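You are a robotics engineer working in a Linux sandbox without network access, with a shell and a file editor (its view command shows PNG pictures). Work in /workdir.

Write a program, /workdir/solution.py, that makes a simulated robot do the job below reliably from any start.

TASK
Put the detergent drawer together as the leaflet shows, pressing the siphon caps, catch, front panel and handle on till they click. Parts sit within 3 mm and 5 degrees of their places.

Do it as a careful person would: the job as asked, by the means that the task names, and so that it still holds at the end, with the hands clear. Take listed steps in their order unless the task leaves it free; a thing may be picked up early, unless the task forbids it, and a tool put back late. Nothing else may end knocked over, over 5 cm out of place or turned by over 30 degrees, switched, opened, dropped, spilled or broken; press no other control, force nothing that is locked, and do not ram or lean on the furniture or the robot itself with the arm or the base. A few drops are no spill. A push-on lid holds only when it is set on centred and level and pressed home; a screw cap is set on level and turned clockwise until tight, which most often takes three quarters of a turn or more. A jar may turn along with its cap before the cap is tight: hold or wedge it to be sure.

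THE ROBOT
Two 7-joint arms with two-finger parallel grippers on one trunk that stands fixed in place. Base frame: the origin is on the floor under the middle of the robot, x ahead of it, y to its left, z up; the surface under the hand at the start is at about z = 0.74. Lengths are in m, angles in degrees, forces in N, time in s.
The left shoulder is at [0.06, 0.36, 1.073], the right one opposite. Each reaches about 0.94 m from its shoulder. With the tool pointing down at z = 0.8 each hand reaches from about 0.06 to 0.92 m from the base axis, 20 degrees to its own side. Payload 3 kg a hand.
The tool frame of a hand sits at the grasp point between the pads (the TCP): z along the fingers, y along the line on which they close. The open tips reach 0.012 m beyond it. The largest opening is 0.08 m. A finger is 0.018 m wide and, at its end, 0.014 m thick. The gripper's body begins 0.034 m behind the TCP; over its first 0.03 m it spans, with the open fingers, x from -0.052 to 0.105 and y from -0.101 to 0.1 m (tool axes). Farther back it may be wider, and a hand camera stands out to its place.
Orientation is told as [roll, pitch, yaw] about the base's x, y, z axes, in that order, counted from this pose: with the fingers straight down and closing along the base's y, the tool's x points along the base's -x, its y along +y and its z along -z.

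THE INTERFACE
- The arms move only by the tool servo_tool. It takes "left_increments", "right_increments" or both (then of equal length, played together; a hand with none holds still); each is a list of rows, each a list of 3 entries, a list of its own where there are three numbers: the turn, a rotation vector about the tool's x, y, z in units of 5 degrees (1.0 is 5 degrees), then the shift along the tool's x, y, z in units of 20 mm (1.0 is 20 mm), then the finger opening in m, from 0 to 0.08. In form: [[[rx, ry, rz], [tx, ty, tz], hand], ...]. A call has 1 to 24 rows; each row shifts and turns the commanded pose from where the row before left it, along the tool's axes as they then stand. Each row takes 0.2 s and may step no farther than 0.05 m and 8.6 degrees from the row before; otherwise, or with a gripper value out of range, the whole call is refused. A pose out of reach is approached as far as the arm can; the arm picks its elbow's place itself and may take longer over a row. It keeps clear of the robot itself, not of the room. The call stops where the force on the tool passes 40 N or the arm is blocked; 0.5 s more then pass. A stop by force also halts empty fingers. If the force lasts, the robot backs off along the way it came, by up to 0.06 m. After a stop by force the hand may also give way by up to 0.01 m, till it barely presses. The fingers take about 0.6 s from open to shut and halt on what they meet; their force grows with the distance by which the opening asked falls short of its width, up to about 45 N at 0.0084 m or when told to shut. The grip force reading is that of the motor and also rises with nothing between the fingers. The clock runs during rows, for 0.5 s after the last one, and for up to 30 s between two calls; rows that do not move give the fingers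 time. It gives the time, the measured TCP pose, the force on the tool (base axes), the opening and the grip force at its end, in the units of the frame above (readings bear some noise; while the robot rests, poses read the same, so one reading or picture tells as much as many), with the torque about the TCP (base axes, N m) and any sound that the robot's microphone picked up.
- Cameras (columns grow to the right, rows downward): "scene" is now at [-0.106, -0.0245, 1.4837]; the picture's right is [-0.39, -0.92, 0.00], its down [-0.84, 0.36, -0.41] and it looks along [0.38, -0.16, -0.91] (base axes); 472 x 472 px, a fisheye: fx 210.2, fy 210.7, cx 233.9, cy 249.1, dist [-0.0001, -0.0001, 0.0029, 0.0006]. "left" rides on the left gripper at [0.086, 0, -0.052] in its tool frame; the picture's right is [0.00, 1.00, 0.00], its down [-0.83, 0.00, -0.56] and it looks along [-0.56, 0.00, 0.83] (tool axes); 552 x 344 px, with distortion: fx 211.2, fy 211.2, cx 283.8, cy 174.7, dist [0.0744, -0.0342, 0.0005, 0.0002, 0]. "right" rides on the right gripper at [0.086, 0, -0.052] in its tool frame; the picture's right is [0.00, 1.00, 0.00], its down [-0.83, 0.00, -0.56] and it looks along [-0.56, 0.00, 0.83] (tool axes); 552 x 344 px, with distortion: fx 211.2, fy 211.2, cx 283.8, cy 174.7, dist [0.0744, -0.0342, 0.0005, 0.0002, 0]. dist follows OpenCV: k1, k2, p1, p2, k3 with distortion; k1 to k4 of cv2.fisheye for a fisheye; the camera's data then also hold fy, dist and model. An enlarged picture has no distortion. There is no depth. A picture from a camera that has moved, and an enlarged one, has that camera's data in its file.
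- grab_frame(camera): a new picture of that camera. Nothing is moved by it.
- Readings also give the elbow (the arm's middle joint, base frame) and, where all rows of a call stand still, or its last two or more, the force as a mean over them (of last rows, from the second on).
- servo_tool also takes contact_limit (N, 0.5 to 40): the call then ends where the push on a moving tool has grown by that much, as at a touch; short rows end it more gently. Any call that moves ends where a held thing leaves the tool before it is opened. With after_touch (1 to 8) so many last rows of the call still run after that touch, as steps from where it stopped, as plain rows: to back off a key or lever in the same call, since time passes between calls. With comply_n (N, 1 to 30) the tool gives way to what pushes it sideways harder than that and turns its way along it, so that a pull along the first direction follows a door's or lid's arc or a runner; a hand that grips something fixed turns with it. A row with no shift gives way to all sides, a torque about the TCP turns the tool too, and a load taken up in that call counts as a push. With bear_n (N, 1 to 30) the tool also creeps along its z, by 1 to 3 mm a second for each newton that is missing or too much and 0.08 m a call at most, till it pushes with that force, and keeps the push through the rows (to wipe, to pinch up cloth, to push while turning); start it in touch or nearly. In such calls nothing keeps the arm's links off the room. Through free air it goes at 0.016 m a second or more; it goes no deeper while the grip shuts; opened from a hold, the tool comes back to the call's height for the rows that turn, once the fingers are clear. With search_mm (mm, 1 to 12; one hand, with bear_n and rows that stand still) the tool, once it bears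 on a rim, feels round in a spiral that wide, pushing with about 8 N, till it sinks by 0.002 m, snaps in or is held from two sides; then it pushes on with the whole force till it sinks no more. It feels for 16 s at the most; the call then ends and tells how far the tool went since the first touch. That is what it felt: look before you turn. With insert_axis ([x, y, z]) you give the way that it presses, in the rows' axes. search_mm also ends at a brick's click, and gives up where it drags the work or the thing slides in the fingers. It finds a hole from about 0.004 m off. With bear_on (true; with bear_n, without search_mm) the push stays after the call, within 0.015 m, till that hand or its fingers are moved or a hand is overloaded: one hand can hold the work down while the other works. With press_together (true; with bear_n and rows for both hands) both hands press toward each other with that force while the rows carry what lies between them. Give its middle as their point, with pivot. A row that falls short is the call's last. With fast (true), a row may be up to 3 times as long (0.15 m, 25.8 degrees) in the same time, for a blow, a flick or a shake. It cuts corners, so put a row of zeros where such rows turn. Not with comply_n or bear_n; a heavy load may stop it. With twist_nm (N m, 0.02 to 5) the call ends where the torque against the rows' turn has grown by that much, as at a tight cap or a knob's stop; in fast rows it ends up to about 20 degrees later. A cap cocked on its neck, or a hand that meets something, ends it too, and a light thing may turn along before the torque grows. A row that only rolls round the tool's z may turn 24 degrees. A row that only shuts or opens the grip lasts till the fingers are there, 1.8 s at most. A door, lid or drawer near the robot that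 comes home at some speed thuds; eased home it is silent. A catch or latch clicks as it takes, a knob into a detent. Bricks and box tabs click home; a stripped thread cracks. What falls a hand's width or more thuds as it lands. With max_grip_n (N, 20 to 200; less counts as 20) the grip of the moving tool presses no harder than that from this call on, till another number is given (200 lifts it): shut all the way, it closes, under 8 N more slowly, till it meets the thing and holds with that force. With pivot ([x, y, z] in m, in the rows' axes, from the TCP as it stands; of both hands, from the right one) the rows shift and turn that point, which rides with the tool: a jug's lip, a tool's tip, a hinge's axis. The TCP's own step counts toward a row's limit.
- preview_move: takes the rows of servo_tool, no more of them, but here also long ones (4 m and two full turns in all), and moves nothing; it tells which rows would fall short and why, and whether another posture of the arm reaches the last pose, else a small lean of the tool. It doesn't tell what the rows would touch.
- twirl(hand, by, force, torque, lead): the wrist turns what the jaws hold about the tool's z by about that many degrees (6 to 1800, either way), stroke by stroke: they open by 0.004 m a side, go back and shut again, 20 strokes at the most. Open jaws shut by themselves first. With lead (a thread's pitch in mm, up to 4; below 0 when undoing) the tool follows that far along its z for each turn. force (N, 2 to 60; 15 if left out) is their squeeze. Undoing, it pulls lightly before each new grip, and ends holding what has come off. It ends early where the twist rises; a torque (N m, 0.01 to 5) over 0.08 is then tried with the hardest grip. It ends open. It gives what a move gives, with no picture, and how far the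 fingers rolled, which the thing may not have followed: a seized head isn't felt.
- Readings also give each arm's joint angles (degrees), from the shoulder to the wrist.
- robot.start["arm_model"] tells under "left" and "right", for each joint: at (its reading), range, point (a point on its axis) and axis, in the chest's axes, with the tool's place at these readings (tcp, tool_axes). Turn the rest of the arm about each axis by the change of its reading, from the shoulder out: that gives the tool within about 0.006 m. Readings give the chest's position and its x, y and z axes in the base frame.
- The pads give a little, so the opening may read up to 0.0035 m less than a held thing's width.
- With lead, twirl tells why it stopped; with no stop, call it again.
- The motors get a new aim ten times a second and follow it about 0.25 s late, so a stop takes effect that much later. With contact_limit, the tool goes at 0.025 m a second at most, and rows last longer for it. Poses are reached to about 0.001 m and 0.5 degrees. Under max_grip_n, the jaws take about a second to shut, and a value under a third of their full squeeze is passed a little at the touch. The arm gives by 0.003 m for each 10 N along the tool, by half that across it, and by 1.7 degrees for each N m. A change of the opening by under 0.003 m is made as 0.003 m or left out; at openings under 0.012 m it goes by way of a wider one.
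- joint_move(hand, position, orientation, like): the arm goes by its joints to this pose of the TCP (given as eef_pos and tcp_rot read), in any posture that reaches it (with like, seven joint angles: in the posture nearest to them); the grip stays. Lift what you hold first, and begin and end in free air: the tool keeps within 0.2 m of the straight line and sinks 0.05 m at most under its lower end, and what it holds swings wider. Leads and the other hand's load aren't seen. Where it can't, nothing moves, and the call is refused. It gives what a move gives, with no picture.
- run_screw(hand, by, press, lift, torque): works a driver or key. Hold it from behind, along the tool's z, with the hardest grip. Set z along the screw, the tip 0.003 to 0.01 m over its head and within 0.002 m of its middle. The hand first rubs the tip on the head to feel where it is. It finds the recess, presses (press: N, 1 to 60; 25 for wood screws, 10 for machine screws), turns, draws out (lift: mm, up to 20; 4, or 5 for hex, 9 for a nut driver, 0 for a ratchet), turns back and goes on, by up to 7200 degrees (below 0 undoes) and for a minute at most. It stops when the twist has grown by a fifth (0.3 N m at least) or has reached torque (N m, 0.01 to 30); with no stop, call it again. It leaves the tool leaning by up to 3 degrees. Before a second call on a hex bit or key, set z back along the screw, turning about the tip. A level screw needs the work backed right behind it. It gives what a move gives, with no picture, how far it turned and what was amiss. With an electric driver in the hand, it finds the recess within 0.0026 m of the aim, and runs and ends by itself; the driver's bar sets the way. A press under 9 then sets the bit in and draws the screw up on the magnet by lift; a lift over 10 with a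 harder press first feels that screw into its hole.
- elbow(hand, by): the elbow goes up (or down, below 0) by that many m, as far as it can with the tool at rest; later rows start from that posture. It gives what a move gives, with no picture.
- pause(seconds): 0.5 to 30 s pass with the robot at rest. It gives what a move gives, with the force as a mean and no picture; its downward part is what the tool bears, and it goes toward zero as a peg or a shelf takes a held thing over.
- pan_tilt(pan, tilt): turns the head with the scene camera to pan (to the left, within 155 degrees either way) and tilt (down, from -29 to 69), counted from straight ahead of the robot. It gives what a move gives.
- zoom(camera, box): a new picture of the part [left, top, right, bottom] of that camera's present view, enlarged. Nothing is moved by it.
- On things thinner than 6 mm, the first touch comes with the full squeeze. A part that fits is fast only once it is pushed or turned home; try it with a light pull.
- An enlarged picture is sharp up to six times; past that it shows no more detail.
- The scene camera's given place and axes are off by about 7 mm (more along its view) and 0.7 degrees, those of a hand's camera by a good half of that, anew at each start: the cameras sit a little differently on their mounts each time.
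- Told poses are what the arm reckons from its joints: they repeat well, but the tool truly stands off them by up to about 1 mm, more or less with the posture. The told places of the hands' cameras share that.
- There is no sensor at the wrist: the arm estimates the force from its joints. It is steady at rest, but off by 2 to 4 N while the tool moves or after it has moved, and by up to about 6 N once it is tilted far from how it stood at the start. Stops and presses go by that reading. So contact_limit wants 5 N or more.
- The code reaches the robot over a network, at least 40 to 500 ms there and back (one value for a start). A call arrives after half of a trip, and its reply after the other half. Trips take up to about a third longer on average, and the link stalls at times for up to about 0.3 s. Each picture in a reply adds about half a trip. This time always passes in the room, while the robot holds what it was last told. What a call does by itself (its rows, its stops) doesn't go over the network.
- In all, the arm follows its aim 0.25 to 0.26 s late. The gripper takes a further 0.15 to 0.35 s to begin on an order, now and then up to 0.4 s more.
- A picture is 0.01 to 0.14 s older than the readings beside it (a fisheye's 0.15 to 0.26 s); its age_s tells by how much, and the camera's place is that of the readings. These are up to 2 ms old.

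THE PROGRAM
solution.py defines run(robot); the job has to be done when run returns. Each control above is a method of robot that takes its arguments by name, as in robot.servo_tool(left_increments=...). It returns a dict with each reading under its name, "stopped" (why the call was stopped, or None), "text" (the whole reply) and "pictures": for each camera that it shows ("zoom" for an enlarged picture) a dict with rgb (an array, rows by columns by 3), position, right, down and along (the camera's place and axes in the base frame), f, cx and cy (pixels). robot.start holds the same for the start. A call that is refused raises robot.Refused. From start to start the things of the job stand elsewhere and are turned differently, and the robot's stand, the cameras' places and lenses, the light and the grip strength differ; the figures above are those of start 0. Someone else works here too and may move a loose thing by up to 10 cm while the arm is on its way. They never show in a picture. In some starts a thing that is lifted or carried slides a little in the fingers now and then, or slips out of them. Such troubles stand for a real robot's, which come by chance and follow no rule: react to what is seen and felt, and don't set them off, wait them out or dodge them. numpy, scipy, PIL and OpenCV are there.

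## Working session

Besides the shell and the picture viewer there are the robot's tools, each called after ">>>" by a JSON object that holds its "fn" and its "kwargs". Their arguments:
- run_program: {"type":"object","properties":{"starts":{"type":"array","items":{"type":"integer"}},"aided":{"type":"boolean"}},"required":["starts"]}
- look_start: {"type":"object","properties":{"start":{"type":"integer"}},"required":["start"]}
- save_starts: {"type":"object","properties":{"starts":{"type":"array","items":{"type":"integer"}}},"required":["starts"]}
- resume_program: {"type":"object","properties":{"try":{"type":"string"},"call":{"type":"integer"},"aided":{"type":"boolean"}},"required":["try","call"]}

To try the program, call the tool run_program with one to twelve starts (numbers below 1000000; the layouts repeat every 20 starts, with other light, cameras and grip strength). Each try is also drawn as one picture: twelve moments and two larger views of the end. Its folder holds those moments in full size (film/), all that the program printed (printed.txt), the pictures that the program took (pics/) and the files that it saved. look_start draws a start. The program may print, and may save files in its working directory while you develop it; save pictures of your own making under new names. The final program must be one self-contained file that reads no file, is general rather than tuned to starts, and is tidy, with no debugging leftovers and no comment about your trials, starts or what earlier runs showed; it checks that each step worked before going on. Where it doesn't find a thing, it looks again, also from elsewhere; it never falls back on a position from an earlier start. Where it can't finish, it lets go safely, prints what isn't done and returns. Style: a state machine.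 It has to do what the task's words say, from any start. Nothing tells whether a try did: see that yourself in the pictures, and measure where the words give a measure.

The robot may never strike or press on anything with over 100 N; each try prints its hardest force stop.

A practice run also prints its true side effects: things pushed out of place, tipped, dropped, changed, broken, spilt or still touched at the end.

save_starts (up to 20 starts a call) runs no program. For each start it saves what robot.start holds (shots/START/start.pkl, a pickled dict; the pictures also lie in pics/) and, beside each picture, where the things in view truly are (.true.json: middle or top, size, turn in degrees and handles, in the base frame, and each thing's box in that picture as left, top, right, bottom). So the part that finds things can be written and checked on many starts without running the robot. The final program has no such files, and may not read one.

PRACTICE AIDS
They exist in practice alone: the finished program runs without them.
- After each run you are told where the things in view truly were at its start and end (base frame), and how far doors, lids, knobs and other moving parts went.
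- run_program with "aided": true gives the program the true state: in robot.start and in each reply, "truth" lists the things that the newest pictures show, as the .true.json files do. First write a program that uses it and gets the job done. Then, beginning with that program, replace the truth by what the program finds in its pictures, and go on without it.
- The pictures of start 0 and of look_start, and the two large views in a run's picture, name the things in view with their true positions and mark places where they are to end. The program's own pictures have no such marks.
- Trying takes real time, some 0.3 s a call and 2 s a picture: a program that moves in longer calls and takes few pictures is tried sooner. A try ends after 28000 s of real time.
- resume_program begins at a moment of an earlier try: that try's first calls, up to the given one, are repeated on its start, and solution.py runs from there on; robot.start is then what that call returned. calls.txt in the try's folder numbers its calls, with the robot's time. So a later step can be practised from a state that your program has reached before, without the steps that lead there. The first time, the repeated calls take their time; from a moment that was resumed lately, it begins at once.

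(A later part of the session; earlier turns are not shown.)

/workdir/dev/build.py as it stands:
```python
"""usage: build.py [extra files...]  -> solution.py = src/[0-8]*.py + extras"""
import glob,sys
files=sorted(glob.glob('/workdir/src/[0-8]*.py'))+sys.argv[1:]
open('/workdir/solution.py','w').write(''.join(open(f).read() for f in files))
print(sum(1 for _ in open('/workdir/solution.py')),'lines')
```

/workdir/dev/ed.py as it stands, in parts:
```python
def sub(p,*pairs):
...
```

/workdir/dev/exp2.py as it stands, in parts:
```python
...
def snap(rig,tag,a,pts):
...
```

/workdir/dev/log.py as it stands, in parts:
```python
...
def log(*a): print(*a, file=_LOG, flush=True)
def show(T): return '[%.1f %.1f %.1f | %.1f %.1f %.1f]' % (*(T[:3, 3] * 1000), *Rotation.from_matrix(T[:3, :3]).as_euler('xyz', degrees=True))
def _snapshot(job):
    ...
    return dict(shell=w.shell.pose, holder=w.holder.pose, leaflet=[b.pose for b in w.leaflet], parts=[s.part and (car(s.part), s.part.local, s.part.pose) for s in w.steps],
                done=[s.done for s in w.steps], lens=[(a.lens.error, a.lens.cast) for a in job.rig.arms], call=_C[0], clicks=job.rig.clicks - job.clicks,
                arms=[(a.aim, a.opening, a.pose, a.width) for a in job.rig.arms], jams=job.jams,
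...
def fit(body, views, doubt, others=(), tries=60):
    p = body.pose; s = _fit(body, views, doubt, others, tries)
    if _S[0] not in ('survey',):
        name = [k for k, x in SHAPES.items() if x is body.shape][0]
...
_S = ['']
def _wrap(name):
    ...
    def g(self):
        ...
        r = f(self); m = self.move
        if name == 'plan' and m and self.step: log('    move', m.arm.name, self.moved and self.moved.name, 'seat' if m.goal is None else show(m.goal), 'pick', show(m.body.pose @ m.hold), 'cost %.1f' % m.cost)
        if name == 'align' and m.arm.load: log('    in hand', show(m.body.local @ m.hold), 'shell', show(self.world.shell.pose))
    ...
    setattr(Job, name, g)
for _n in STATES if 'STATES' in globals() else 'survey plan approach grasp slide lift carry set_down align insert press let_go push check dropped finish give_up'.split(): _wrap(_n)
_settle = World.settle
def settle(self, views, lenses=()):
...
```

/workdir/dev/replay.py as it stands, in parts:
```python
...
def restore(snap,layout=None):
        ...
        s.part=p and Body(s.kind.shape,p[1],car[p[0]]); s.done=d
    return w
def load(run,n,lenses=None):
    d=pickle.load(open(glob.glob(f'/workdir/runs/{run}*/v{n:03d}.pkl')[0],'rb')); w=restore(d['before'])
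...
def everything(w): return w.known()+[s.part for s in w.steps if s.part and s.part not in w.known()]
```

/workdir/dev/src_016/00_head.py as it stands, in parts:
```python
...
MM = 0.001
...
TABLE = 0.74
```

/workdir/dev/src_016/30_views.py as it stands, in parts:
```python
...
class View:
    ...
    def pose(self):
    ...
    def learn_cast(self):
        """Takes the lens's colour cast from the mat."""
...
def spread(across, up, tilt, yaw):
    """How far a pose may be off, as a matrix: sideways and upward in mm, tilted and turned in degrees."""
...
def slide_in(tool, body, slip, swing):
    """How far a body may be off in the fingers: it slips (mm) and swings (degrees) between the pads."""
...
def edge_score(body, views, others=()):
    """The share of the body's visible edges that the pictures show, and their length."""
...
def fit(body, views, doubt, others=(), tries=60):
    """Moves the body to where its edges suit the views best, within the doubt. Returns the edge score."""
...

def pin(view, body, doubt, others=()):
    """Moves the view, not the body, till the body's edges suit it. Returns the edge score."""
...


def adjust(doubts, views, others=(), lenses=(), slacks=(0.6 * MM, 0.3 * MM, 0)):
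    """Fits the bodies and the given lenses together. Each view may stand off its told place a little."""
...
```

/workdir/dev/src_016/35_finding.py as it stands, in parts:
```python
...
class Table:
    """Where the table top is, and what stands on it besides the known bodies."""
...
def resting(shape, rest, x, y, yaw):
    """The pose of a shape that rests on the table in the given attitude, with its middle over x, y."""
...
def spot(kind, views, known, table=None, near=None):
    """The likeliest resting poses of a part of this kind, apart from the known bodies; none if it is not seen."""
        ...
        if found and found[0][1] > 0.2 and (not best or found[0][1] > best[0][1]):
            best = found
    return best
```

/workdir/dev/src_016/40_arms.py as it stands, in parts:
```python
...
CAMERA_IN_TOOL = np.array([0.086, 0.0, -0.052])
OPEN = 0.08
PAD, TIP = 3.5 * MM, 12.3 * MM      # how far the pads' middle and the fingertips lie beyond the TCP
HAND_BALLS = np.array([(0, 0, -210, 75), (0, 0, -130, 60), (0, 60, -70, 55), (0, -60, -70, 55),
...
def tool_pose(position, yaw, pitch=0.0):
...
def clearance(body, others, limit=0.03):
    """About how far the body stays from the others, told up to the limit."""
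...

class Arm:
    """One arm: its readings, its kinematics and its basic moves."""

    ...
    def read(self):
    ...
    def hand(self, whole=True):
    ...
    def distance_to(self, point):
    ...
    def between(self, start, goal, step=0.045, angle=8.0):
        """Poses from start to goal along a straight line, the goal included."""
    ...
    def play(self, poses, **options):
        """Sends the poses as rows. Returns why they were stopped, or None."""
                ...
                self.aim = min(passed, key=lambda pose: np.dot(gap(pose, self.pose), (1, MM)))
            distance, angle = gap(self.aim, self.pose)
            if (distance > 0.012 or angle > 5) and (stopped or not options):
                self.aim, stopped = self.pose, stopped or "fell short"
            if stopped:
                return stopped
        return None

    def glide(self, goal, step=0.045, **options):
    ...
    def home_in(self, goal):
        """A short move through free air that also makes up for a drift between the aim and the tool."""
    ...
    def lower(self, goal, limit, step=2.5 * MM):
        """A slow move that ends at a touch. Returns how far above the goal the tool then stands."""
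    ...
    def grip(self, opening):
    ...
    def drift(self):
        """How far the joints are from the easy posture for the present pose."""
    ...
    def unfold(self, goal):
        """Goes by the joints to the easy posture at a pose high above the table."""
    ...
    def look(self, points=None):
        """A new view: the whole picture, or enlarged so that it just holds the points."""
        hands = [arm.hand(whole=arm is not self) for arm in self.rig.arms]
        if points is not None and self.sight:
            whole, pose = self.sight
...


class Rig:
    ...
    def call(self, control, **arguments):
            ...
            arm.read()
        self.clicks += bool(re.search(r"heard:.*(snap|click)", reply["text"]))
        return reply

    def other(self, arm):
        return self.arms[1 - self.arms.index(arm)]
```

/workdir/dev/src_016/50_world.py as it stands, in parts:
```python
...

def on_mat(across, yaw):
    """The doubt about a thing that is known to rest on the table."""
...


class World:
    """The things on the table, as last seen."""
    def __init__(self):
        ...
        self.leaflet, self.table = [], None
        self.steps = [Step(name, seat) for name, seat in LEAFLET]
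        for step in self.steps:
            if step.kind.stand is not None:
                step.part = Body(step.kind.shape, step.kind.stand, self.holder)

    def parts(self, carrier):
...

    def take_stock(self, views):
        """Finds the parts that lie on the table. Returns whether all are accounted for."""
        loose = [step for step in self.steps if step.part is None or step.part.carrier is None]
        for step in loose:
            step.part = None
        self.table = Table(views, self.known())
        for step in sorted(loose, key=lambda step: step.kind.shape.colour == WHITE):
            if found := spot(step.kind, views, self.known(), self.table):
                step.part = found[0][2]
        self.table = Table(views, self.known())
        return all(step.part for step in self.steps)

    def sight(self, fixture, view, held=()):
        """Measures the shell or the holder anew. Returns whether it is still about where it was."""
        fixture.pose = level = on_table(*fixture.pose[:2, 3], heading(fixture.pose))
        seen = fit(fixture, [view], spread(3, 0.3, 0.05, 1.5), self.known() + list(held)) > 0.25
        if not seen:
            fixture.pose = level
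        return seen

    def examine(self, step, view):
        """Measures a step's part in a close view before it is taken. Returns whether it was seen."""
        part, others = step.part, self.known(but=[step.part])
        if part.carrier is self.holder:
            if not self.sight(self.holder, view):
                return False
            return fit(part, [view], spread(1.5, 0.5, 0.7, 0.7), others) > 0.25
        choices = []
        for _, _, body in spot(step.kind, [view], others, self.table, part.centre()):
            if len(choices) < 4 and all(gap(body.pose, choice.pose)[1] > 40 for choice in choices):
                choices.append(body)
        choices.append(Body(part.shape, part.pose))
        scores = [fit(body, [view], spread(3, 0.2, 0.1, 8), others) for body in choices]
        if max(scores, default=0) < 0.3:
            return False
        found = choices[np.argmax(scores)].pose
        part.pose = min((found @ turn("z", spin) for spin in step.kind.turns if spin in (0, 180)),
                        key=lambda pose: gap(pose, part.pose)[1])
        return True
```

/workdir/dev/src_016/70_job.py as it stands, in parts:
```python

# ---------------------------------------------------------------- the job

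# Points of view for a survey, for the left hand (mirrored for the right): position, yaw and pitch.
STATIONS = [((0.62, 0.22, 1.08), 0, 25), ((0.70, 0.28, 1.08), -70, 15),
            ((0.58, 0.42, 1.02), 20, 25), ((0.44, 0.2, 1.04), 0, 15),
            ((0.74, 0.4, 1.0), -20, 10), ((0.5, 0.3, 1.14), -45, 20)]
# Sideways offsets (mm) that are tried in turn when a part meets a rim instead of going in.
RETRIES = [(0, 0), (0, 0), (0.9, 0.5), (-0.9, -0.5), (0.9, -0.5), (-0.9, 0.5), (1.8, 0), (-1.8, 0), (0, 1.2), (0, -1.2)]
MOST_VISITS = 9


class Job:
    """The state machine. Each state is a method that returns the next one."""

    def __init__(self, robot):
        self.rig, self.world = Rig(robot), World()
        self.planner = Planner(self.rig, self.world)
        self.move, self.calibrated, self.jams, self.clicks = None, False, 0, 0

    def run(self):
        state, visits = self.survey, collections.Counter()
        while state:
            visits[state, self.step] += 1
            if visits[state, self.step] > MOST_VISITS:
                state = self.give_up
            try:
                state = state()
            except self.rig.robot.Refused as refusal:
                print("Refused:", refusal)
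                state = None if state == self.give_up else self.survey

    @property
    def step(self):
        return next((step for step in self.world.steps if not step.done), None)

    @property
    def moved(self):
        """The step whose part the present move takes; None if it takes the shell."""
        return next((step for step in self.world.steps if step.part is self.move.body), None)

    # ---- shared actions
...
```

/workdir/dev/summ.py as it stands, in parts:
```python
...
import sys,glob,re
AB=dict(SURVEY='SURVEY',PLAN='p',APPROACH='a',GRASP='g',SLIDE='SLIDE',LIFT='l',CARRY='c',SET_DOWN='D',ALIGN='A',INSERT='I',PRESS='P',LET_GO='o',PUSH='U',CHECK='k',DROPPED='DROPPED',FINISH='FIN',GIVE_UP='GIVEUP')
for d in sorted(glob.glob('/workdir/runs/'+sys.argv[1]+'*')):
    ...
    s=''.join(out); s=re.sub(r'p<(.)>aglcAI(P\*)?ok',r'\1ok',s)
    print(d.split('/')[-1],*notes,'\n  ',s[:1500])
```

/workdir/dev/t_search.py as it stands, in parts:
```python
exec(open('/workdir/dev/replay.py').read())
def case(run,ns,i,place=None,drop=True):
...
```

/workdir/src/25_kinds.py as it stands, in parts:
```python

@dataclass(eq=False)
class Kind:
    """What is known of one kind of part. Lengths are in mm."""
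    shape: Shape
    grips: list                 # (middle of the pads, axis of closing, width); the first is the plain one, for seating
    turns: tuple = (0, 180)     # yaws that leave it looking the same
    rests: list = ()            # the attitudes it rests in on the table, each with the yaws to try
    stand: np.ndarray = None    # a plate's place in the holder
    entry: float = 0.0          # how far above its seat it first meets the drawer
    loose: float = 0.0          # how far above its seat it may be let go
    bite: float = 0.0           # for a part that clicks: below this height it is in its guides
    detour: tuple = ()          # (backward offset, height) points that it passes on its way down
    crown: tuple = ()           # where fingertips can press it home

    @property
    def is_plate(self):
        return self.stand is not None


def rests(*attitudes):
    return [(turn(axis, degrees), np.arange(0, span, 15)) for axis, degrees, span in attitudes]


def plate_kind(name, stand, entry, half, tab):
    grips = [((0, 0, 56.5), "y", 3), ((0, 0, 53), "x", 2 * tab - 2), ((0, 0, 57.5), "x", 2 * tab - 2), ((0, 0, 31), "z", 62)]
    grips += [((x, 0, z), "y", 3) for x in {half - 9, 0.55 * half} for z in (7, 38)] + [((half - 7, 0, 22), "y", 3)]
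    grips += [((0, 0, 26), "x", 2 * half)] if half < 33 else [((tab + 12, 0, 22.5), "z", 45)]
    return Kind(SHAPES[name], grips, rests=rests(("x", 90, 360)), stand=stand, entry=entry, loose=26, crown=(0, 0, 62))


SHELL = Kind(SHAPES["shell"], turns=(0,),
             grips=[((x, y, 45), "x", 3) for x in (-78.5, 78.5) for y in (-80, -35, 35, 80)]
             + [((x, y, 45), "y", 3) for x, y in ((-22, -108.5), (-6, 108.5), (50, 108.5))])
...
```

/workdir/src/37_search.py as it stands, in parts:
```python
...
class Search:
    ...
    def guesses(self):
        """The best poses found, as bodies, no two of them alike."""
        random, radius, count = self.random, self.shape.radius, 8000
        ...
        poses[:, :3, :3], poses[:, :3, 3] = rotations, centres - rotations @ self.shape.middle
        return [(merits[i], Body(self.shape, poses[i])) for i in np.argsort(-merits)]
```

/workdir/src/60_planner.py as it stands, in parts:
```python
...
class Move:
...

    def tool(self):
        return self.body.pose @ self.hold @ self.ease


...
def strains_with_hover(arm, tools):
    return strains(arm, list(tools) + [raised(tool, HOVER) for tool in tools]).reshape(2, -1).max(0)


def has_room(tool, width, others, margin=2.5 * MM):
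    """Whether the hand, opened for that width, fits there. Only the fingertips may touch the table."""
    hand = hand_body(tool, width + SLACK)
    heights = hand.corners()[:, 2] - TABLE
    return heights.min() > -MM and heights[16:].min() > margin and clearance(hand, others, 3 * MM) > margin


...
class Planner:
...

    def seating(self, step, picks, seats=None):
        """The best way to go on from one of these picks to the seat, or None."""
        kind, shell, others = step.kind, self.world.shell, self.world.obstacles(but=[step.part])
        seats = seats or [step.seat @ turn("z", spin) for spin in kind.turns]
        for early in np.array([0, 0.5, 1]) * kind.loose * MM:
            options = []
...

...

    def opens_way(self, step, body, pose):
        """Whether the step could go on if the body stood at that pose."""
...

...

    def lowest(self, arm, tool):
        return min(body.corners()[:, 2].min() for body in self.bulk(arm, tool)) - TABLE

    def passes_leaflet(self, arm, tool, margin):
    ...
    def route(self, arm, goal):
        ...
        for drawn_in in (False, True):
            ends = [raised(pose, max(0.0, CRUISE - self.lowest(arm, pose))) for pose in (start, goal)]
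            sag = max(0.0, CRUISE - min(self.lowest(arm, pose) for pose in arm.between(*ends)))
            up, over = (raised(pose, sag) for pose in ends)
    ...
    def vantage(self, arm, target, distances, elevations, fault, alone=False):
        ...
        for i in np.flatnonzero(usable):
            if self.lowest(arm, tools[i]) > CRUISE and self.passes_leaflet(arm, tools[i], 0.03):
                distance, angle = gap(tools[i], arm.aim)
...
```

View /tmp/o.png

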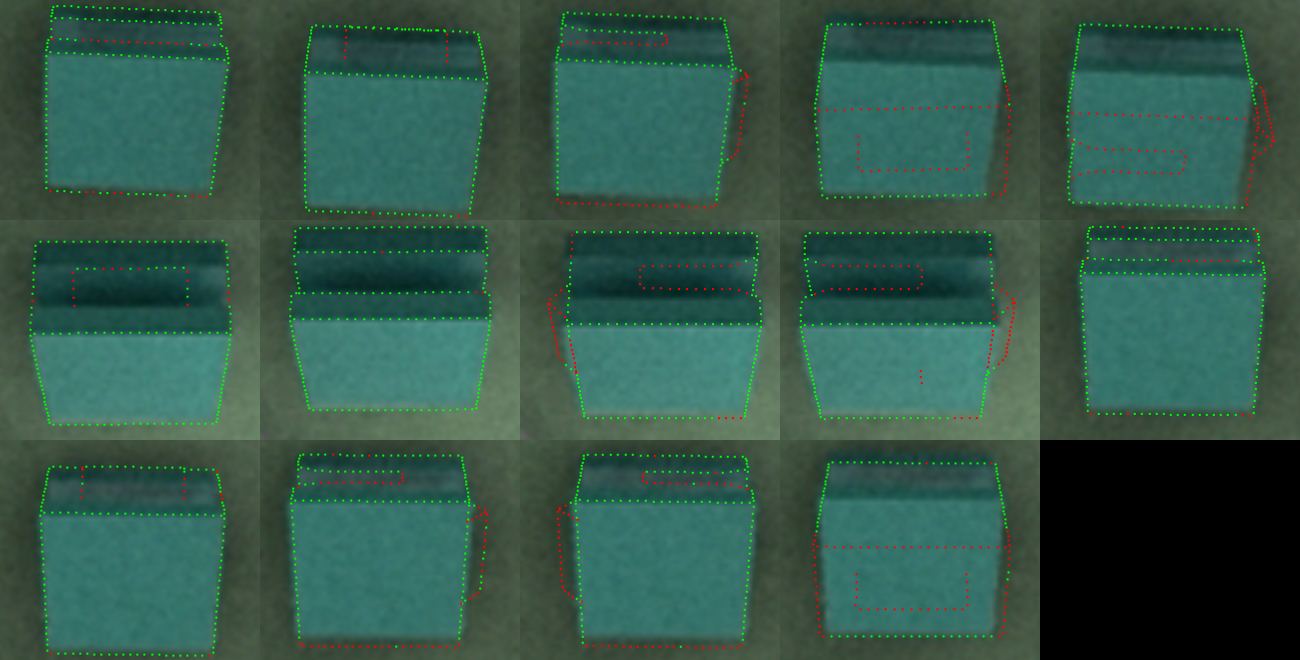

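```bash
cd /workdir && cat > /tmp/e.py <<'E'
exec(open('/workdir/dev/ed.py').read())
sub('src/25_kinds.py', '''        return self.stand is not None
''', '''        return self.stand is not None

    def nearest(self, pose, to):
        """Of the poses in which the part looks the same, the one that is turned the least from the other."""
        return min((pose @ turn("z", spin) for spin in self.turns), key=lambda same: gap(same, to)[1])

    def distinct(self, bodies, count):
        """The first so many of the bodies that differ clearly from each other."""
        kept = []
        for body in bodies:
            alike = (np.linalg.norm(body.centre() - other.centre()) < 0.25 * self.shape.radius
                     and gap(self.nearest(body.pose, other.pose), other.pose)[1] < 30 for other in kept)
            if len(kept) < count and not any(alike):
                kept.append(body)
        return kept
''')
sub('src/35_finding.py', '''            best = found
    return best
''', '''            best = found
    return [body for _, _, body in best]
''')
sub('src/37_search.py', '''        """The best poses found, as bodies, no two of them alike."""''', '''        """The poses found, as bodies, the best first."""''',
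 'return [(merits[i], Body(self.shape, poses[i])) for i in np.argsort(-merits)]', 'return [Body(self.shape, poses[i]) for i in np.argsort(-merits)]')
sub('src/30_views.py', '''def pin(view, body, doubt, others=()):''', '''def support(body, views, others=()):
    """The length of the body's edges that the views bear out beyond chance, each view being fitted on its own."""
    total = 0.0
    for view in views:
        seen = Body(body.shape, body.pose)
        fit(seen, [view], spread(0.7, 0.3, 0.2, 1), others, 6)
        score, length = edge_score(seen, [view], others)
        total += (score - 0.25) * length
    return total


def pin(view, body, doubt, others=()):''')
sub('src/40_arms.py', '''class Arm:
''', '''class Slipped(Exception):
    """A hand has lost what it held."""


class Arm:
''', '''            distance, angle = gap(self.aim, self.pose)
            if (distance > 0.012 or angle > 5) and (stopped or not options):
                self.aim, stopped = self.pose, stopped or "fell short"
            if stopped:
''', '''            distance, angle = gap(self.aim, self.pose)
            strayed = (distance > 0.012 or angle > 5) and (stopped or not options)
            if strayed or "now the measured one" in (stopped or ""):
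                self.aim, stopped = self.pose, stopped or "fell short"
            self.rig.check_loads()
            if stopped:
''', '''        self.clicks += bool(re.search(r"heard:.*(snap|click)", reply["text"]))
        return reply
''', '''        self.clicks += bool(re.search(r"heard:.*(snap|click)", reply["text"]))
        return reply

    def check_loads(self):
        if any(arm.load and arm.width < SHUT for arm in self.arms):
            raise Slipped
''', '''OPEN = 0.08
''', '''OPEN, SHUT = 0.08, 0.8 * MM
''', '''        hands = [arm.hand(whole=arm is not self) for arm in self.rig.arms]
        if points is not None''', '''        self.rig.check_loads()
        hands = [arm.hand(whole=arm is not self) for arm in self.rig.arms]
        if points is not None''')

between('src/50_world.py', '@dataclass(eq=False)\nclass Step', 'def on_mat', '''@dataclass(eq=False)
class Step:
    """One step of the leaflet, with its part once that has been found."""
    name: str
    seat: np.ndarray
    places: list                # things near which to search while the part is missing
    part: Body = None
    askew: bool = False         # whether the part lies on other things rather than on the table
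    doubtful: bool = False      # whether the part might also lie another way round
    views: list = ()            # close views of the part since it was last touched
    done: bool = False

    @property
    def kind(self):
        return KINDS[self.name]

    def put(self, part, askew=False):
        self.part, self.askew, self.doubtful, self.views = part, askew, False, []


''')
sub('src/50_world.py', '''[Step(name, seat) for name, seat in LEAFLET]
        for step in self.steps:
            if step.kind.stand is not None:
                step.part = Body(step.kind.shape, step.kind.stand, self.holder)
''', '''[Step(name, seat, [self.shell, self.holder]) for name, seat in LEAFLET]
        for step in self.steps:
            step.put(Body(step.kind.shape, step.kind.stand, self.holder) if step.kind.is_plate else None)
''')
between('src/50_world.py', '    def take_stock', None, '''    def take_stock(self, views):
        """Finds the parts that rest on the table. Returns whether all parts are accounted for."""
        loose = [step for step in self.steps if step.part is None or not (step.part.carrier or step.askew)]
        loose.sort(key=lambda step: (step.kind.shape.colour == WHITE, step.part is None))
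        for step in loose:
            step.put(None)
        self.table = Table(views, self.known())
        for step in loose:
            step.put(next(iter(spot(step.kind, views, self.known(), self.table)), None))
        self.table = Table(views, self.known())
        return all(step.part for step in self.steps)

    def sight(self, fixture, views, held=()):
        """Measures the shell or the holder anew. Returns whether it is still about where it was."""
        fixture.pose = level = on_table(*fixture.pose[:2, 3], heading(fixture.pose))
        seen = fit(fixture, views, spread(3, 0.3, 0.05, 1.5), self.known() + list(held)) > 0.25
        if not seen:
            fixture.pose = level
        return seen

    def confirm(self, views, place):
        """Whether the shell and the holder still stand where they did, as far as they are near the place."""
        return all(self.sight(fixture, views) for fixture in (self.shell, self.holder)
                   if np.linalg.norm((fixture.centre() - place)[:2]) < 0.22)

    def examine(self, step, view):
        """Measures a step's part in a close view before it is taken. Returns whether it was seen."""
        kind, part, others = step.kind, step.part, self.known(but=[step.part])
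        if part.carrier or step.askew:
            return fit(part, [view], spread(1.5, 0.5, 0.7, 0.7), others) > 0.25
        choices = kind.distinct(spot(kind, [view], others, self.table, part.centre()), 4) + [Body(part.shape, part.pose)]
        choices = [body for body in choices if fit(body, [view], spread(3, 0.2, 0.1, 8), others) > 0.3]
        if not choices:
            return False
        step.views = [view] + step.views[:3]
        merits = {body: support(body, step.views, others) for body in choices}
        best, *rivals = kind.distinct(sorted(choices, key=merits.get, reverse=True), 2)
        step.doubtful = any(merits[rival] > 0.75 * merits[best] for rival in rivals)
        part.pose = kind.nearest(best.pose, part.pose)
        return True

    def lose(self, step):
        """Forgets a part that isn't where it should be."""
        step.places = [Body(step.part.shape, step.part.pose), self.shell, self.holder]
        step.put(None)

    def find(self, step, views, place):
        """Finds a missing part near the place, however it lies. Returns whether it could."""
        kind, others, seat = step.kind, self.known(), self.shell.pose @ step.seat
        search = Search(kind.shape, views, others, place)
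        level = kind.distinct(spot(kind, views, others, self.table, place), 4)
        askew = kind.distinct(search.guesses(), 8) + [Body(kind.shape, raised(seat, by * MM)) for by in (0, 6, 12)]
        if kind.is_plate:
            askew += [Body(kind.shape, self.holder.pose @ kind.stand @ shift(by * MM)) for by in range(-36, 37, 12)]
        merits = {}
        for body in level + askew:
            if np.linalg.norm((body.centre() - place)[:2]) < 0.2:
                doubt = spread(3, 0.2, 0.1, 8) if body in level else spread(3, 3, 4, 4)
                if fit(body, views, doubt, others, 20) > 0.3 and clearance(body, others) > -2.5 * MM:
                    merits[body] = support(body, views, others) * (1.1 if body in level else 1)
        if not merits:
            return False
        best = max(merits, key=merits.get)
        step.put(best, best not in level)
        step.views = views
        self.table.clutter = [heap for heap in self.table.clutter if clearance(best, [heap]) > 0]
        same = kind.nearest(seat, best.pose)
        distance, angle = gap(same, best.pose)
        if distance < 3 * MM and angle < 4:
            best.carrier, best.local = self.shell, inv(self.shell.pose) @ same
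        return True
''')

sub('src/60_planner.py', '''    def tool(self):
        return self.body.pose @ self.hold @ self.ease
''', '''    def tool(self, back=0.0):
        """The tool's pose for taking the body, or so far back from it."""
        return backed(self.body.pose @ self.hold, back) @ self.ease


def backed(tool, by):
    """The tool drawn back as steeply as its pads can slide along what is between them."""
    return shift(*unit((0, 0, 1) - tool[:3, 1] * tool[2, 1]) * by) @ tool
''', 'list(tools) + [raised(tool, HOVER) for tool in tools]', 'list(tools) + [backed(tool, HOVER) for tool in tools]',
'''    def seating(self, step, picks, seats=None):
        """The best way to go on from one of these picks to the seat, or None."""
        kind, shell, others = step.kind, self.world.shell, self.world.obstacles(but=[step.part])
        seats = seats or [step.seat @ turn("z", spin) for spin in kind.turns]
''', '''    def reseating(self, step, move):
        """The move, amended for the way the part really sits in the hand; None if it can't be seated so."""
        others, hold = self.world.obstacles(), inv(step.part.local)
        for early in np.linspace(move.early, step.kind.loose * MM, 4):
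            tool = raised(self.world.shell.pose @ move.rest @ hold, early)
            if has_room(tool, move.width, others, MM) and strains_with_hover(move.arm, [tool])[0] < 6:
                return replace(move, early=early)
        return None

    def seating(self, step, picks):
        """The best way to go on from one of these picks to the seat, or None."""
        kind, shell, others = step.kind, self.world.shell, self.world.obstacles(but=[step.part])
        seats = [step.seat @ turn("z", spin) for spin in kind.turns]
''', '''    def lowest(self, arm, tool):
        return min(body.corners()[:, 2].min() for body in self.bulk(arm, tool)) - TABLE
''', '''    def headroom(self, arm, tool):
        """How far the hand and its load are above the height at which they can travel."""
        top = max([TABLE + CRUISE] + [part.corners()[:, 2].max() + 0.02 for part in self.world.parts(None)])
        return min(body.corners()[:, 2].min() for body in self.bulk(arm, tool)) - top
''', 'max(0.0, CRUISE - self.lowest(arm, pose))) for pose', 'max(0.0, -self.headroom(arm, pose))) for pose',
'sag = max(0.0, CRUISE - min(self.lowest(arm, pose) for', 'sag = max(0.0, -min(self.headroom(arm, pose) for',
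'self.lowest(arm, tools[i]) > CRUISE and', 'self.headroom(arm, tools[i]) > 0 and',
'''    def opens_way(self, step, body, pose):''', '''    def open_spot(self, arm):
        """The pose in which the arm's load, turned as it is, would touch the table at a free place."""
        load = arm.load
        spots, spare = self.free_spots(load.shape, self.world.obstacles())
        best = np.argmin(np.abs(arm.distance_to(spots) - 0.55) + 0.3 * np.linalg.norm(spots - load.centre(), axis=1)
                         - 2 * np.minimum(spare, 0.09))
        return resting(load.shape, load.pose, *spots[best, :2], 0)

    def opens_way(self, step, body, pose):''')

open('/workdir/src/70_job.py','w').write('''

# ---------------------------------------------------------------- the job

# Points of view for a survey, for the left hand (mirrored for the right): position, yaw and pitch.
STATIONS = [((0.62, 0.22, 1.08), 0, 25), ((0.70, 0.28, 1.08), -70, 15),
            ((0.58, 0.42, 1.02), 20, 25), ((0.44, 0.2, 1.04), 0, 15),
            ((0.74, 0.4, 1.0), -20, 10), ((0.5, 0.3, 1.14), -45, 20)]
# Sideways offsets (mm) that are tried in turn when a part meets a rim instead of going in.
RETRIES = [(0, 0), (0, 0), (0.9, 0.5), (-0.9, -0.5), (0.9, -0.5), (-0.9, 0.5), (1.8, 0), (-1.8, 0), (0, 1.2), (0, -1.2)]
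MOST_VISITS, MOST_SURVEYS = 14, 6       # for each step of the leaflet


class Job:
    """The state machine. Each state is a method that returns the next one."""

    def __init__(self, robot):
        self.rig, self.world = Rig(robot), World()
        self.planner, self.visits = Planner(self.rig, self.world), collections.Counter()
        self.move, self.calibrated, self.jams, self.clicks = None, False, 0, 0

    def run(self):
        state = self.survey
        while state:
            self.visits[state, self.step] += 1
            if self.visits[state, self.step] > (MOST_SURVEYS if state == self.survey else MOST_VISITS):
                state = self.give_up
            try:
                state = state()
            except Slipped:
                state = self.dropped
            except self.rig.robot.Refused as refusal:
                print("Refused:", refusal)
                state = None if state == self.give_up else self.survey

    @property
    def step(self):
        return next((step for step in self.world.steps if not step.done), None)

    @property
    def moved(self):
        """The step whose part the present move takes; None if it takes the shell."""
        return next((step for step in self.world.steps if step.part is self.move.body), None)

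    @property
    def missing(self):
        """A step whose part is missing and can still be searched for, or None."""
        return next((step for step in self.world.steps if step.part is None and step.places), None)

    @property
    def needs_click(self):
        return self.step.kind.bite > 0 and self.rig.clicks == self.clicks

    # ---- shared actions

    def rise(self, arm):
        """Goes straight up till the hand is well clear of everything."""
        arm.glide(raised(arm.aim, max(0.0, 0.06 - self.planner.headroom(arm, arm.aim))))

    def travel(self, arm, goal):
        """Goes to the goal through free air, after sending the other arm away if it is in the way.
        Returns why it was stopped, or None."""
        other = self.rig.other(arm)
        if arm.drift() > 40:
            self.rise(arm)
            arm.unfold(arm.aim)
        if goal is not arm.parking and self.planner.crowds(arm, self.planner.route(arm, goal)):
            self.travel(other, other.parking)
        stopped = arm.play(self.planner.route(arm, goal))
        if stopped == "fell short" and self.planner.headroom(arm, arm.pose) > -0.01:
            arm.unfold(arm.parking)
            stopped = arm.play(self.planner.route(arm, goal))
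        if not stopped and arm.drift() > 20:
            self.rig.call("elbow", hand=arm.name, by=0.3)
        return stopped

    def release(self):
        """Opens the fingers and draws them clear."""
        arm = self.move.arm
        arm.load = None
        arm.grip(self.move.width + SLACK)
        arm.glide(backed(arm.aim, HOVER), 0.015)

    def lay_down(self, goal, rest):
        """Lowers the held part from above its goal till it touches, and lets go. It then comes to rest."""
        arm, part = self.move.arm, self.move.body
        arm.lower(raised(goal, -4 * MM) @ inv(part.local), 6)
        part.carrier, part.local = None, rest
        self.moved.put(part)
        self.release()

    def look_round(self, target, arms, distances, elevations, views=()):
        """Adds a view of the target by each of the arms in turn, each from a side that is new to it."""
        views = list(views)
        for arm in arms:
            sides = [unit((view.told[:3, 3] - target)[:2]) for view in views if view.lens is arm.lens]

            def fault(eye):
                alike = (unit((eye - target)[:2]) @ side for side in sides)
                return 6 * np.linalg.norm(eye - target) + 2 * max(alike, default=0)
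            arm.opening = OPEN
            post = self.planner.vantage(arm, target, distances, elevations, fault, alone=True)
            if post is not None and not self.travel(arm, post):
                views.append(arm.look())
        return views

    def observe(self, arm, target, part):
        """An enlarged view of the part from across the holding hand's own view, by the other hand; or none."""
        other, own = self.rig.other(arm), unit((apply(arm.pose, CAMERA_IN_TOOL) - target)[:2])
        points = apply(part.pose, part.shape.points[::max(1, len(part.shape.points) // 40)])
        screens = [arm.hand()] + self.world.leaflet

        def fault(eye):
            hidden = np.any([screen.hides(points, eye) for screen in screens], 0).mean()
            return 3 * (unit((eye - target)[:2]) @ own) ** 2 + 4 * hidden + 3 * np.linalg.norm(eye - target)
        other.opening = OPEN
        post = self.planner.vantage(other, target, (0.3, 0.38, 0.46, 0.56), (18, 26, 36), fault)
        if post is None or (post is not other.aim and self.travel(other, post)):
            return []
        return [other.look(np.vstack([part.corners(), target + box(*[(-0.05, 0.05)] * 2, (-0.07, 0))]))]

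    def measure_in_hand(self, views):
        """Fits the held part to the views, allowing for more and more slip. Returns whether it was seen."""
        arm, part = self.move.arm, self.move.body
        start, found = part.pose, [(0.2, part.pose)]
        for slip, swing in ((1.5, 2), (5, 12), (10, 30)):
            part.pose = start
            score = fit(part, views, slide_in(arm.pose, part, slip, swing), self.world.known())
            found.append((score - 0.01 * slip, part.pose))
        score, part.pose = max(found, key=lambda entry: entry[0])
        return score > 0.2

    def press_down(self, arm, limits):
        """Presses harder and harder till a click is heard."""
        for limit in limits:
            if self.needs_click:
                arm.lower(raised(arm.aim, -0.018), limit, 1.5 * MM)

    def withdraw(self):
        for arm in self.rig.arms:
            arm.opening = OPEN
            self.travel(arm, arm.parking)

    # ---- states: finding things

    def survey(self):
        """Looks over the table from above, from more and more places till everything is found."""
        views = []
        for position, yaw, pitch in STATIONS:
            for arm in self.rig.arms:
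                arm.opening = arm.opening if arm.load else OPEN
                self.travel(arm, tool_pose(np.multiply(position, (1, arm.side, 1)), yaw * arm.side, pitch))
            for arm in self.rig.arms:
                views.append(arm.look())
                views[-1].hidden_by += [Body(a.load.shape, a.load.pose) for a in self.rig.arms if a.load]
                if len(views) <= 2 and not self.calibrated:
                    views[-1].learn_cast()
            if len(views) % 4 == 0 and self.world.find_fixtures(views):
                self.world.settle(views, [] if self.calibrated else [arm.lens for arm in self.rig.arms])
                if not self.calibrated:
                    self.world.take_stock(views)
                    if not self.calibrate(views):
                        return self.survey
                if self.world.take_stock(views) or len(views) == 2 * len(STATIONS):
                    return self.carry if any(arm.load for arm in self.rig.arms) else self.plan
        return self.survey

    def calibrate(self, views):
        """Adds close views of the shell from different sides and fits the lenses. Returns whether all agree."""
        left, right = self.rig.arms
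        close = self.look_round(self.world.shell.centre(), (left, left, right, right), (0.24, 0.3, 0.38), (40, 60))
        self.calibrated = min(self.world.settle(views + close, [left.lens, right.lens])) > 0.22
        if not self.calibrated:
            left.lens.error, right.lens.error = np.zeros((2, 7))
        return self.calibrated

    def dropped(self):
        """The part has left the fingers."""
        self.world.lose(self.moved)
        self.move.arm.load = None
        self.rise(self.move.arm)
        return self.search

    def search(self):
        """Looks for a missing part from close by and from all sides."""
        step = self.missing
        place = np.r_[step.places[0].centre()[:2], TABLE + 0.02]
        near = min(self.rig.arms, key=lambda arm: arm.distance_to(place))
        views = self.look_round(place, [near] * 4, (0.24, 0.3, 0.38), (50, 70))
        if not views or not self.world.confirm(views, place):
            return self.survey
        del step.places[0]
        return self.plan if self.world.find(step, views, place) else self.survey

    # ---- states: taking and carrying

    def plan(self):
        if self.step is None:
            return self.finish
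        if self.missing:
            return self.search
        if self.step.part is None:
            return self.survey
        if self.step.part.carrier is self.world.shell:
            return self.push
        self.move, self.jams = self.planner.plan(self.step), 0
        return self.approach if self.move else self.survey

    def approach(self):
        """Hovers over the thing and looks whether it is where it was thought to be."""
        move, world, step = self.move, self.world, self.moved
        move.arm.opening = OPEN
        if self.travel(move.arm, move.tool(HOVER)):
            return self.survey
        before, view = move.tool(), move.arm.look()
        fixture = move.body.carrier if step else world.shell
        if fixture and not world.sight(fixture, [view]):
            return self.survey
        if step and not world.examine(step, view):
            world.lose(step)
            return self.search
        if step and step.doubtful and len(step.views) < 3:
            step.views = self.look_round(move.body.centre(), [move.arm] * 2, (0.22, 0.3), (45, 60), step.views)
            return self.plan
        distance, angle = gap(before, move.tool())
        unmoved = distance < 0.012 and angle < 14
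        return self.grasp if unmoved and has_room(move.tool(), move.width, world.obstacles(), MM) else self.plan

    def grasp(self):
        move, arm = self.move, self.move.arm
        arm.opening = move.width + SLACK
        arm.home_in(move.tool(0.045))
        if arm.lower(move.tool(), 8, 5 * MM) < 2.5 * MM:
            arm.grip(0)
            if max(SHUT, move.width - 7 * MM) < arm.width < move.width + 4 * MM:
                return self.lift if self.moved else self.slide
        self.release()
        return self.approach

    def slide(self):
        """Slides the shell over the table to where the hands can work on it."""
        arm, shell = self.move.arm, self.world.shell
        hold, start = inv(shell.pose) @ arm.aim, shell.pose
        yaw, way = heading(inv(start) @ self.move.goal), (self.move.goal - start)[:3, 3]
        count = int(max(np.linalg.norm(way) / 0.008, abs(yaw) / 3)) + 1
        arm.play([shift(*way * s) @ start @ turn("z", yaw * s) @ hold for s in np.arange(1, count + 1) / count])
        there = arm.pose @ inv(hold)
        shell.pose = on_table(*there[:2, 3], heading(there))
        self.release()
        return self.plan if self.world.sight(shell, [arm.look()]) else self.survey

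    def lift(self):
        move, arm, part = self.move, self.move.arm, self.move.body
        local = move.ease @ inv(arm.pose) @ part.pose
        part.carrier, part.local = arm, shift(y=-(local @ move.hold)[1, 3]) @ local
        arm.load, self.clicks = part, self.rig.clicks
        return self.put_down if arm.glide(raised(arm.aim, 0.04), 0.008) else self.carry

    def carry(self):
        """Brings the part to just above its goal."""
        move, rise = self.move, 0.035
        goal = self.world.shell.pose @ move.rest if move.goal is None else move.goal
        if move.goal is None:
            rise = max(rise, max(body.corners()[:, 2].max() for body in self.world.drawer()) + 9 * MM - goal[2, 3])
        if self.travel(move.arm, raised(goal, rise) @ inv(move.body.local)):
            return self.survey
        return self.align if move.goal is None else self.set_down

    def set_down(self):
        """Puts the part on the table, to be taken again in another way."""
        move, arm, part = self.move, self.move.arm, self.move.body
        self.measure_in_hand([arm.look(part.corners())])
        if not has_room(move.goal @ inv(part.local), move.width, self.world.obstacles(), 0.0, 3 * MM):
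            return self.put_down
        arm.home_in(raised(move.goal, 0.025) @ inv(part.local))
        self.lay_down(move.goal, move.rest)
        return self.plan

    def put_down(self):
        """Puts down a part that sits badly in the fingers, just as it hangs."""
        arm, step, goal = self.move.arm, self.moved, self.planner.open_spot(self.move.arm)
        self.travel(arm, raised(goal, 0.05) @ inv(step.part.local))
        self.lay_down(raised(goal, -0.02), goal)
        self.world.lose(step)
        return self.search

    # ---- states: seating

    def align(self):
        """Measures the shell and the held part together, with both hands' cameras."""
        arm, part, world = self.move.arm, self.move.body, self.world
        whole, bodies, before = arm.look(), world.known() + [part], part.local
        if not world.sight(world.shell, [whole], [part]):
            return self.survey
        seated = Body(part.shape, world.shell.pose @ self.move.rest)
        views = [arm.look(np.vstack([part.corners(), seated.corners()]))]
        for view in self.observe(arm, part.centre(), part):
            if pin(view, world.shell, spread(1.5, 1.5, 0.2, 0.3), bodies) > 0.22:
                views.append(view)
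        if not self.measure_in_hand(views):
            self.jams += 1
            return self.align if self.jams % 2 else self.put_down
        whole.play = views[0].play = 0.2
        adjust({world.shell: spread(1, 0.4, 0.05, 0.5), part: slide_in(arm.pose, part, 1, 1)}, [whole] + views, bodies)
        if not (move := self.planner.reseating(self.step, self.move)):
            return self.put_down
        self.move, (distance, angle) = move, gap(inv(before), inv(part.local))
        return self.insert if distance < 6 * MM and angle < 5 else self.carry

    def insert(self):
        """Lowers the part into its guides, and lifts it again if it meets a rim."""
        move, arm, kind, shell = self.move, self.move.arm, self.step.kind, self.world.shell
        offset = shell.pose[:3, :2] @ RETRIES[self.jams % len(RETRIES)] * MM
        goal = way = shift(*offset) @ shell.pose @ move.rest @ inv(move.body.local)
        arm.home_in(raised(goal, arm.aim[2, 3] - goal[2, 3]))
        for back, height in kind.detour:
            way = shift(*shell.pose[:3, 1] * back * MM) @ goal
            if arm.lower(raised(way, height * MM), 8) > 1.5 * MM:
                break
        depth = move.early or -2.5 * MM
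        height = arm.lower(raised(way, depth), 8) + depth
        if height < max(kind.bite * MM, move.early + 2.5 * MM):
            return self.let_go if move.early else self.press
        self.jams += 1
        arm.glide(raised(arm.aim, kind.entry * MM + 8 * MM - height), 0.008)
        return self.carry

    def press(self):
        self.press_down(self.move.arm, (20, 31))
        return self.let_go

    def let_go(self):
        part = self.move.body
        part.carrier, part.local = self.world.shell, self.move.rest
        self.release()
        return self.push if self.needs_click else self.check

    def check(self):
        """Looks whether the part sits in its place."""
        arm, step, world = self.move.arm, self.step, self.world
        arm.grip(OPEN)
        view = arm.look()
        if not world.sight(world.shell, [view]):
            return self.survey
        seen = Body(step.part.shape, step.part.pose)
        score = fit(seen, [view], spread(0.7, 0.7, 0.7, 1), world.known(but=[step.part]))
        distance, angle = gap(seen.pose, step.part.pose)
        step.done = score > 0.25 and distance < 3 * MM and angle < 4
        return self.plan

    def push(self):
        """Presses the part home with the shut fingertips, and feels whether it stands as high as it should."""
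        step, kind = self.step, self.step.kind
        if not (move := self.planner.pushing(step)):
            return self.give_up
        arm, goal = move.arm, move.tool()
        goal[:3, 3] = apply(step.part.pose, np.array(kind.crown) * MM) - goal[:3, 2] * TIP
        arm.opening = 0.0
        if self.travel(arm, raised(goal, 0.05)) or arm.home_in(raised(goal, 0.05)):
            return self.survey
        if arm.lower(raised(goal, -6 * MM), 8) > 3 * MM:
            self.press_down(arm, (20, 31, 38))
        level = abs(arm.pose[2, 3] - goal[2, 3]) < 3 * MM
        arm.glide(raised(arm.aim, HOVER), 0.015)
        step.done = level and (not self.needs_click or self.visits[self.push, step] > 1)
        if not level:
            self.world.lose(step)
        return self.plan

    # ---- states: the end

    def finish(self):
        self.withdraw()
        print("The drawer is put together.")

    def give_up(self):
        """Puts down what a hand holds, withdraws and tells what is not done."""
        print("Not done:", ", ".join(step.name for step in self.world.steps if not step.done))
        if self.move and self.move.arm.load:
            with contextlib.suppress(Slipped):
                self.put_down()
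            self.move.arm.load = None
        self.withdraw()


def run(robot):
    Job(robot).run()
''')
sub('src/60_planner.py', '''def has_room(tool, width, others, margin=2.5 * MM):
    """Whether the hand, opened for that width, fits there. Only the fingertips may touch the table."""''',
'''def has_room(tool, width, others, margin=2.5 * MM, sink=MM):
    """Whether the hand, opened for that width, fits there. Only the fingertips may touch the table."""''',
'heights.min() > -MM and', 'heights.min() > -sink and',
'''    def reseating(self, step, move):''', '''    def pushing(self, step):
        """A move whose arm and hold suit a push on the step's seated part, or None."""
        above = Body(step.part.shape, raised(step.part.pose, step.kind.loose * MM))
        return next(iter(self.picks(step.kind, above, self.world.obstacles(but=[step.part]), True, 6)), None)

    def reseating(self, step, move):''')
E
python3 /tmp/e.py && sed -i 's/step.part = found\[0\]\[2\]/XX/' src/50_world.py && grep -n "stand is" src/*.py dev/*.py | cut -c1-150
```

```text
src/25_kinds.py:19:        return self.stand is not None
dev/log.py:67:        if name == 'survey': log('    lens', [np.r_[a.lens.error[:3] * 1e3, np.degrees(a.lens.error[3:6])] for a in self.rig.arms], 'she
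dev/t_plan.py:9:        if s.kind.stand is None:
dev/t_world.py:19:    print(n,ok,ok2,np.array(sc),err(w.shell,'shell',360),err(w.holder,'holder',360),'|'.join(err(s.part,s.name,360 if s.name in('han
```

```bash
cd /workdir && cat > /tmp/e.py <<'E'
exec(open('/workdir/dev/ed.py').read())
sub('src/70_job.py','raised(goal, -4 * MM) @ inv(part.local), 6)','raised(goal, -1.5 * MM) @ inv(part.local), 6)',
'''        return self.put_down if arm.glide(raised(arm.aim, 0.04), 0.008) else self.carry
''','''        if arm.glide(raised(arm.aim, 0.04), 0.008):
            self.world.lose(self.moved)
            self.release()
            return self.search
        return self.carry
''')
sub('src/50_world.py','''        for step in loose:
            step.put(None)
''','''        for step in loose:
            if step.part:
                self.lose(step)
''')
sub('dev/log.py',"'survey plan approach grasp slide lift carry set_down align insert press let_go push check dropped finish give_up'","'survey search put_down plan approach grasp slide lift carry set_down align insert press let_go push check dropped finish give_up'",
"done=[s.done for s in w.steps],","done=[s.done for s in w.steps], askew=[s.askew for s in w.steps], places=[[b.centre() for b in s.places] for s in w.steps], clutter=w.table and [(c.shape.pieces[0], c.pose) for c in w.table.clutter],",
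"        if name == 'plan' and m and self.step:","        if name == 'plan' and m and r == self.approach:",
"show(m.body.pose @ m.hold), 'cost %.1f' % m.cost)","show(m.tool()), 'w%.0f cost %.1f early %.0f' % (m.width * 1e3, m.cost, m.early * 1e3))\n        if name == 'plan' and r == self.survey: log('    ! no plan')",
"if _S[0] not in ('survey',):","if _S[0] not in ('survey', 'search') and tries > 10:",
"_settle = World.settle","""_find = World.find
def find(self, step, views, place):
    r = _find(self, step, views, place); rig = _J[0].rig
    want = dict(cap='siphon', flap='flap', insert='insert', catch='catch', panel='panel', handle='handle').get(step.name, step.name)
    ts = [t for t in rig.readings.get('truth') or [] if want in t['name']]
    log('    find', step.name, [v.n for v in views], (place * 1e3).round(), r and (show(step.part.pose), (step.part.centre() * 1e3).round(), 'tilt %.0f' % np.degrees(np.arccos(step.part.pose[2, 2]))), 'truth', [(t['centre'], t['yaw'], t['tilt']) for t in ts])
    log('    !', 'not found' if not r else 'at seat' if step.part.carrier else 'askew' if step.askew else 'level')
    return r
World.find = find
_settle = World.settle""")
sub('dev/summ.py',"GIVE_UP='GIVEUP')","GIVE_UP='GIVEUP',PUT_DOWN='PUTDOWN')", "s[:1500]","s[:2500]")
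sub('dev/replay.py',"    return w\n","    for s,a in zip(w.steps,snap.get('askew',[])): s.askew=a\n    return w\n")
open('/workdir/dev/inject.py','w').write('''

# ======== practice only: opens the fingers on the way, to practise finding a fallen part
import os
_RNG = np.random.default_rng(int(re.search(r'start(\\d+)', os.getcwd())[1])); _ASKED = set(); _OPEN_FROM = [None]; _CHANCE = 0.45
_play2, _call2 = Arm.play, Rig.call
def call(self, control, **k):
    if _OPEN_FROM[0] and control == 'servo_tool':
        first, width = _OPEN_FROM[0]; _OPEN_FROM[0] = None
        for row in (k.get('left_increments') or k['right_increments'])[first:]: row[2] = width
    return _call2(self, control, **k)
Rig.call = call
def play(self, poses, **k):
    step = self.load and _J[0].moved
    if step and _S[0] == 'carry' and len(poses) > 7 and step not in _ASKED:
        _ASKED.add(step)
        if _RNG.random() < _CHANCE:
            cut = int(_RNG.integers(3, len(poses))); first = max(cut - 5, 0)
            if first: _play2(self, poses[:first])
            load, self.load = self.load, None
            _OPEN_FROM[0] = (cut - first - 2, min(0.08, self.width + 0.008))
            _play2(self, poses[first:cut]); self.grip(0); self.load = load
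            log('    ! let fall %d/%d' % (cut, len(poses)))
            raise Slipped
    return _play2(self, poses, **k)
Arm.play = play
_give_up = Job.give_up
def give_up(self):
    _give_up(self)
    if self.step and self.calibrated:
        self.step.places = []; self.step.done = True
        return self.plan
Job.give_up = give_up
''')
E
python3 /tmp/e.py && python3 dev/build.py dev/log.py && python3 -m pyflakes solution.py 2>/dev/null | head; python3 dev/t_plan.py 1 2 && python3 dev/t_world.py 1
```

```text
2183 lines
1 lon:L0>0 fla:L0>0 sho:L0>0 cap:R0>0 cap:R0>0 ins:R0>0 cat:R0>0 pan:L0>0 han:R0>0 1s
2 lon:L0>0 fla:L0>0 sho:L0>0 [R3>3 0.47,0.04] [L48>37 0.55,0.54] cap:L0>0 cap:R8>8 ins:L0>0 [R30>55 0.55,-0.18] cat:R0>0 pan:L0>0 han:R0>0 2s
1 True True [0.34 0.35 0.36 0.36] shel 0,-1/0 hold -1,-1/0 cap 0,-1/0|cap 1,-2/0|inse 1,-1/-2|catc 1,-1/1|hand 1,-2/0 0 3 1 3
```

```bash
cd /workdir && python3 dev/build.py dev/log.py && ls runs | tail -3
```

```text
2183 lines
Panel needs the wall trick (jams on wall top at 48).
016_start71
016_start72
016_start73
```

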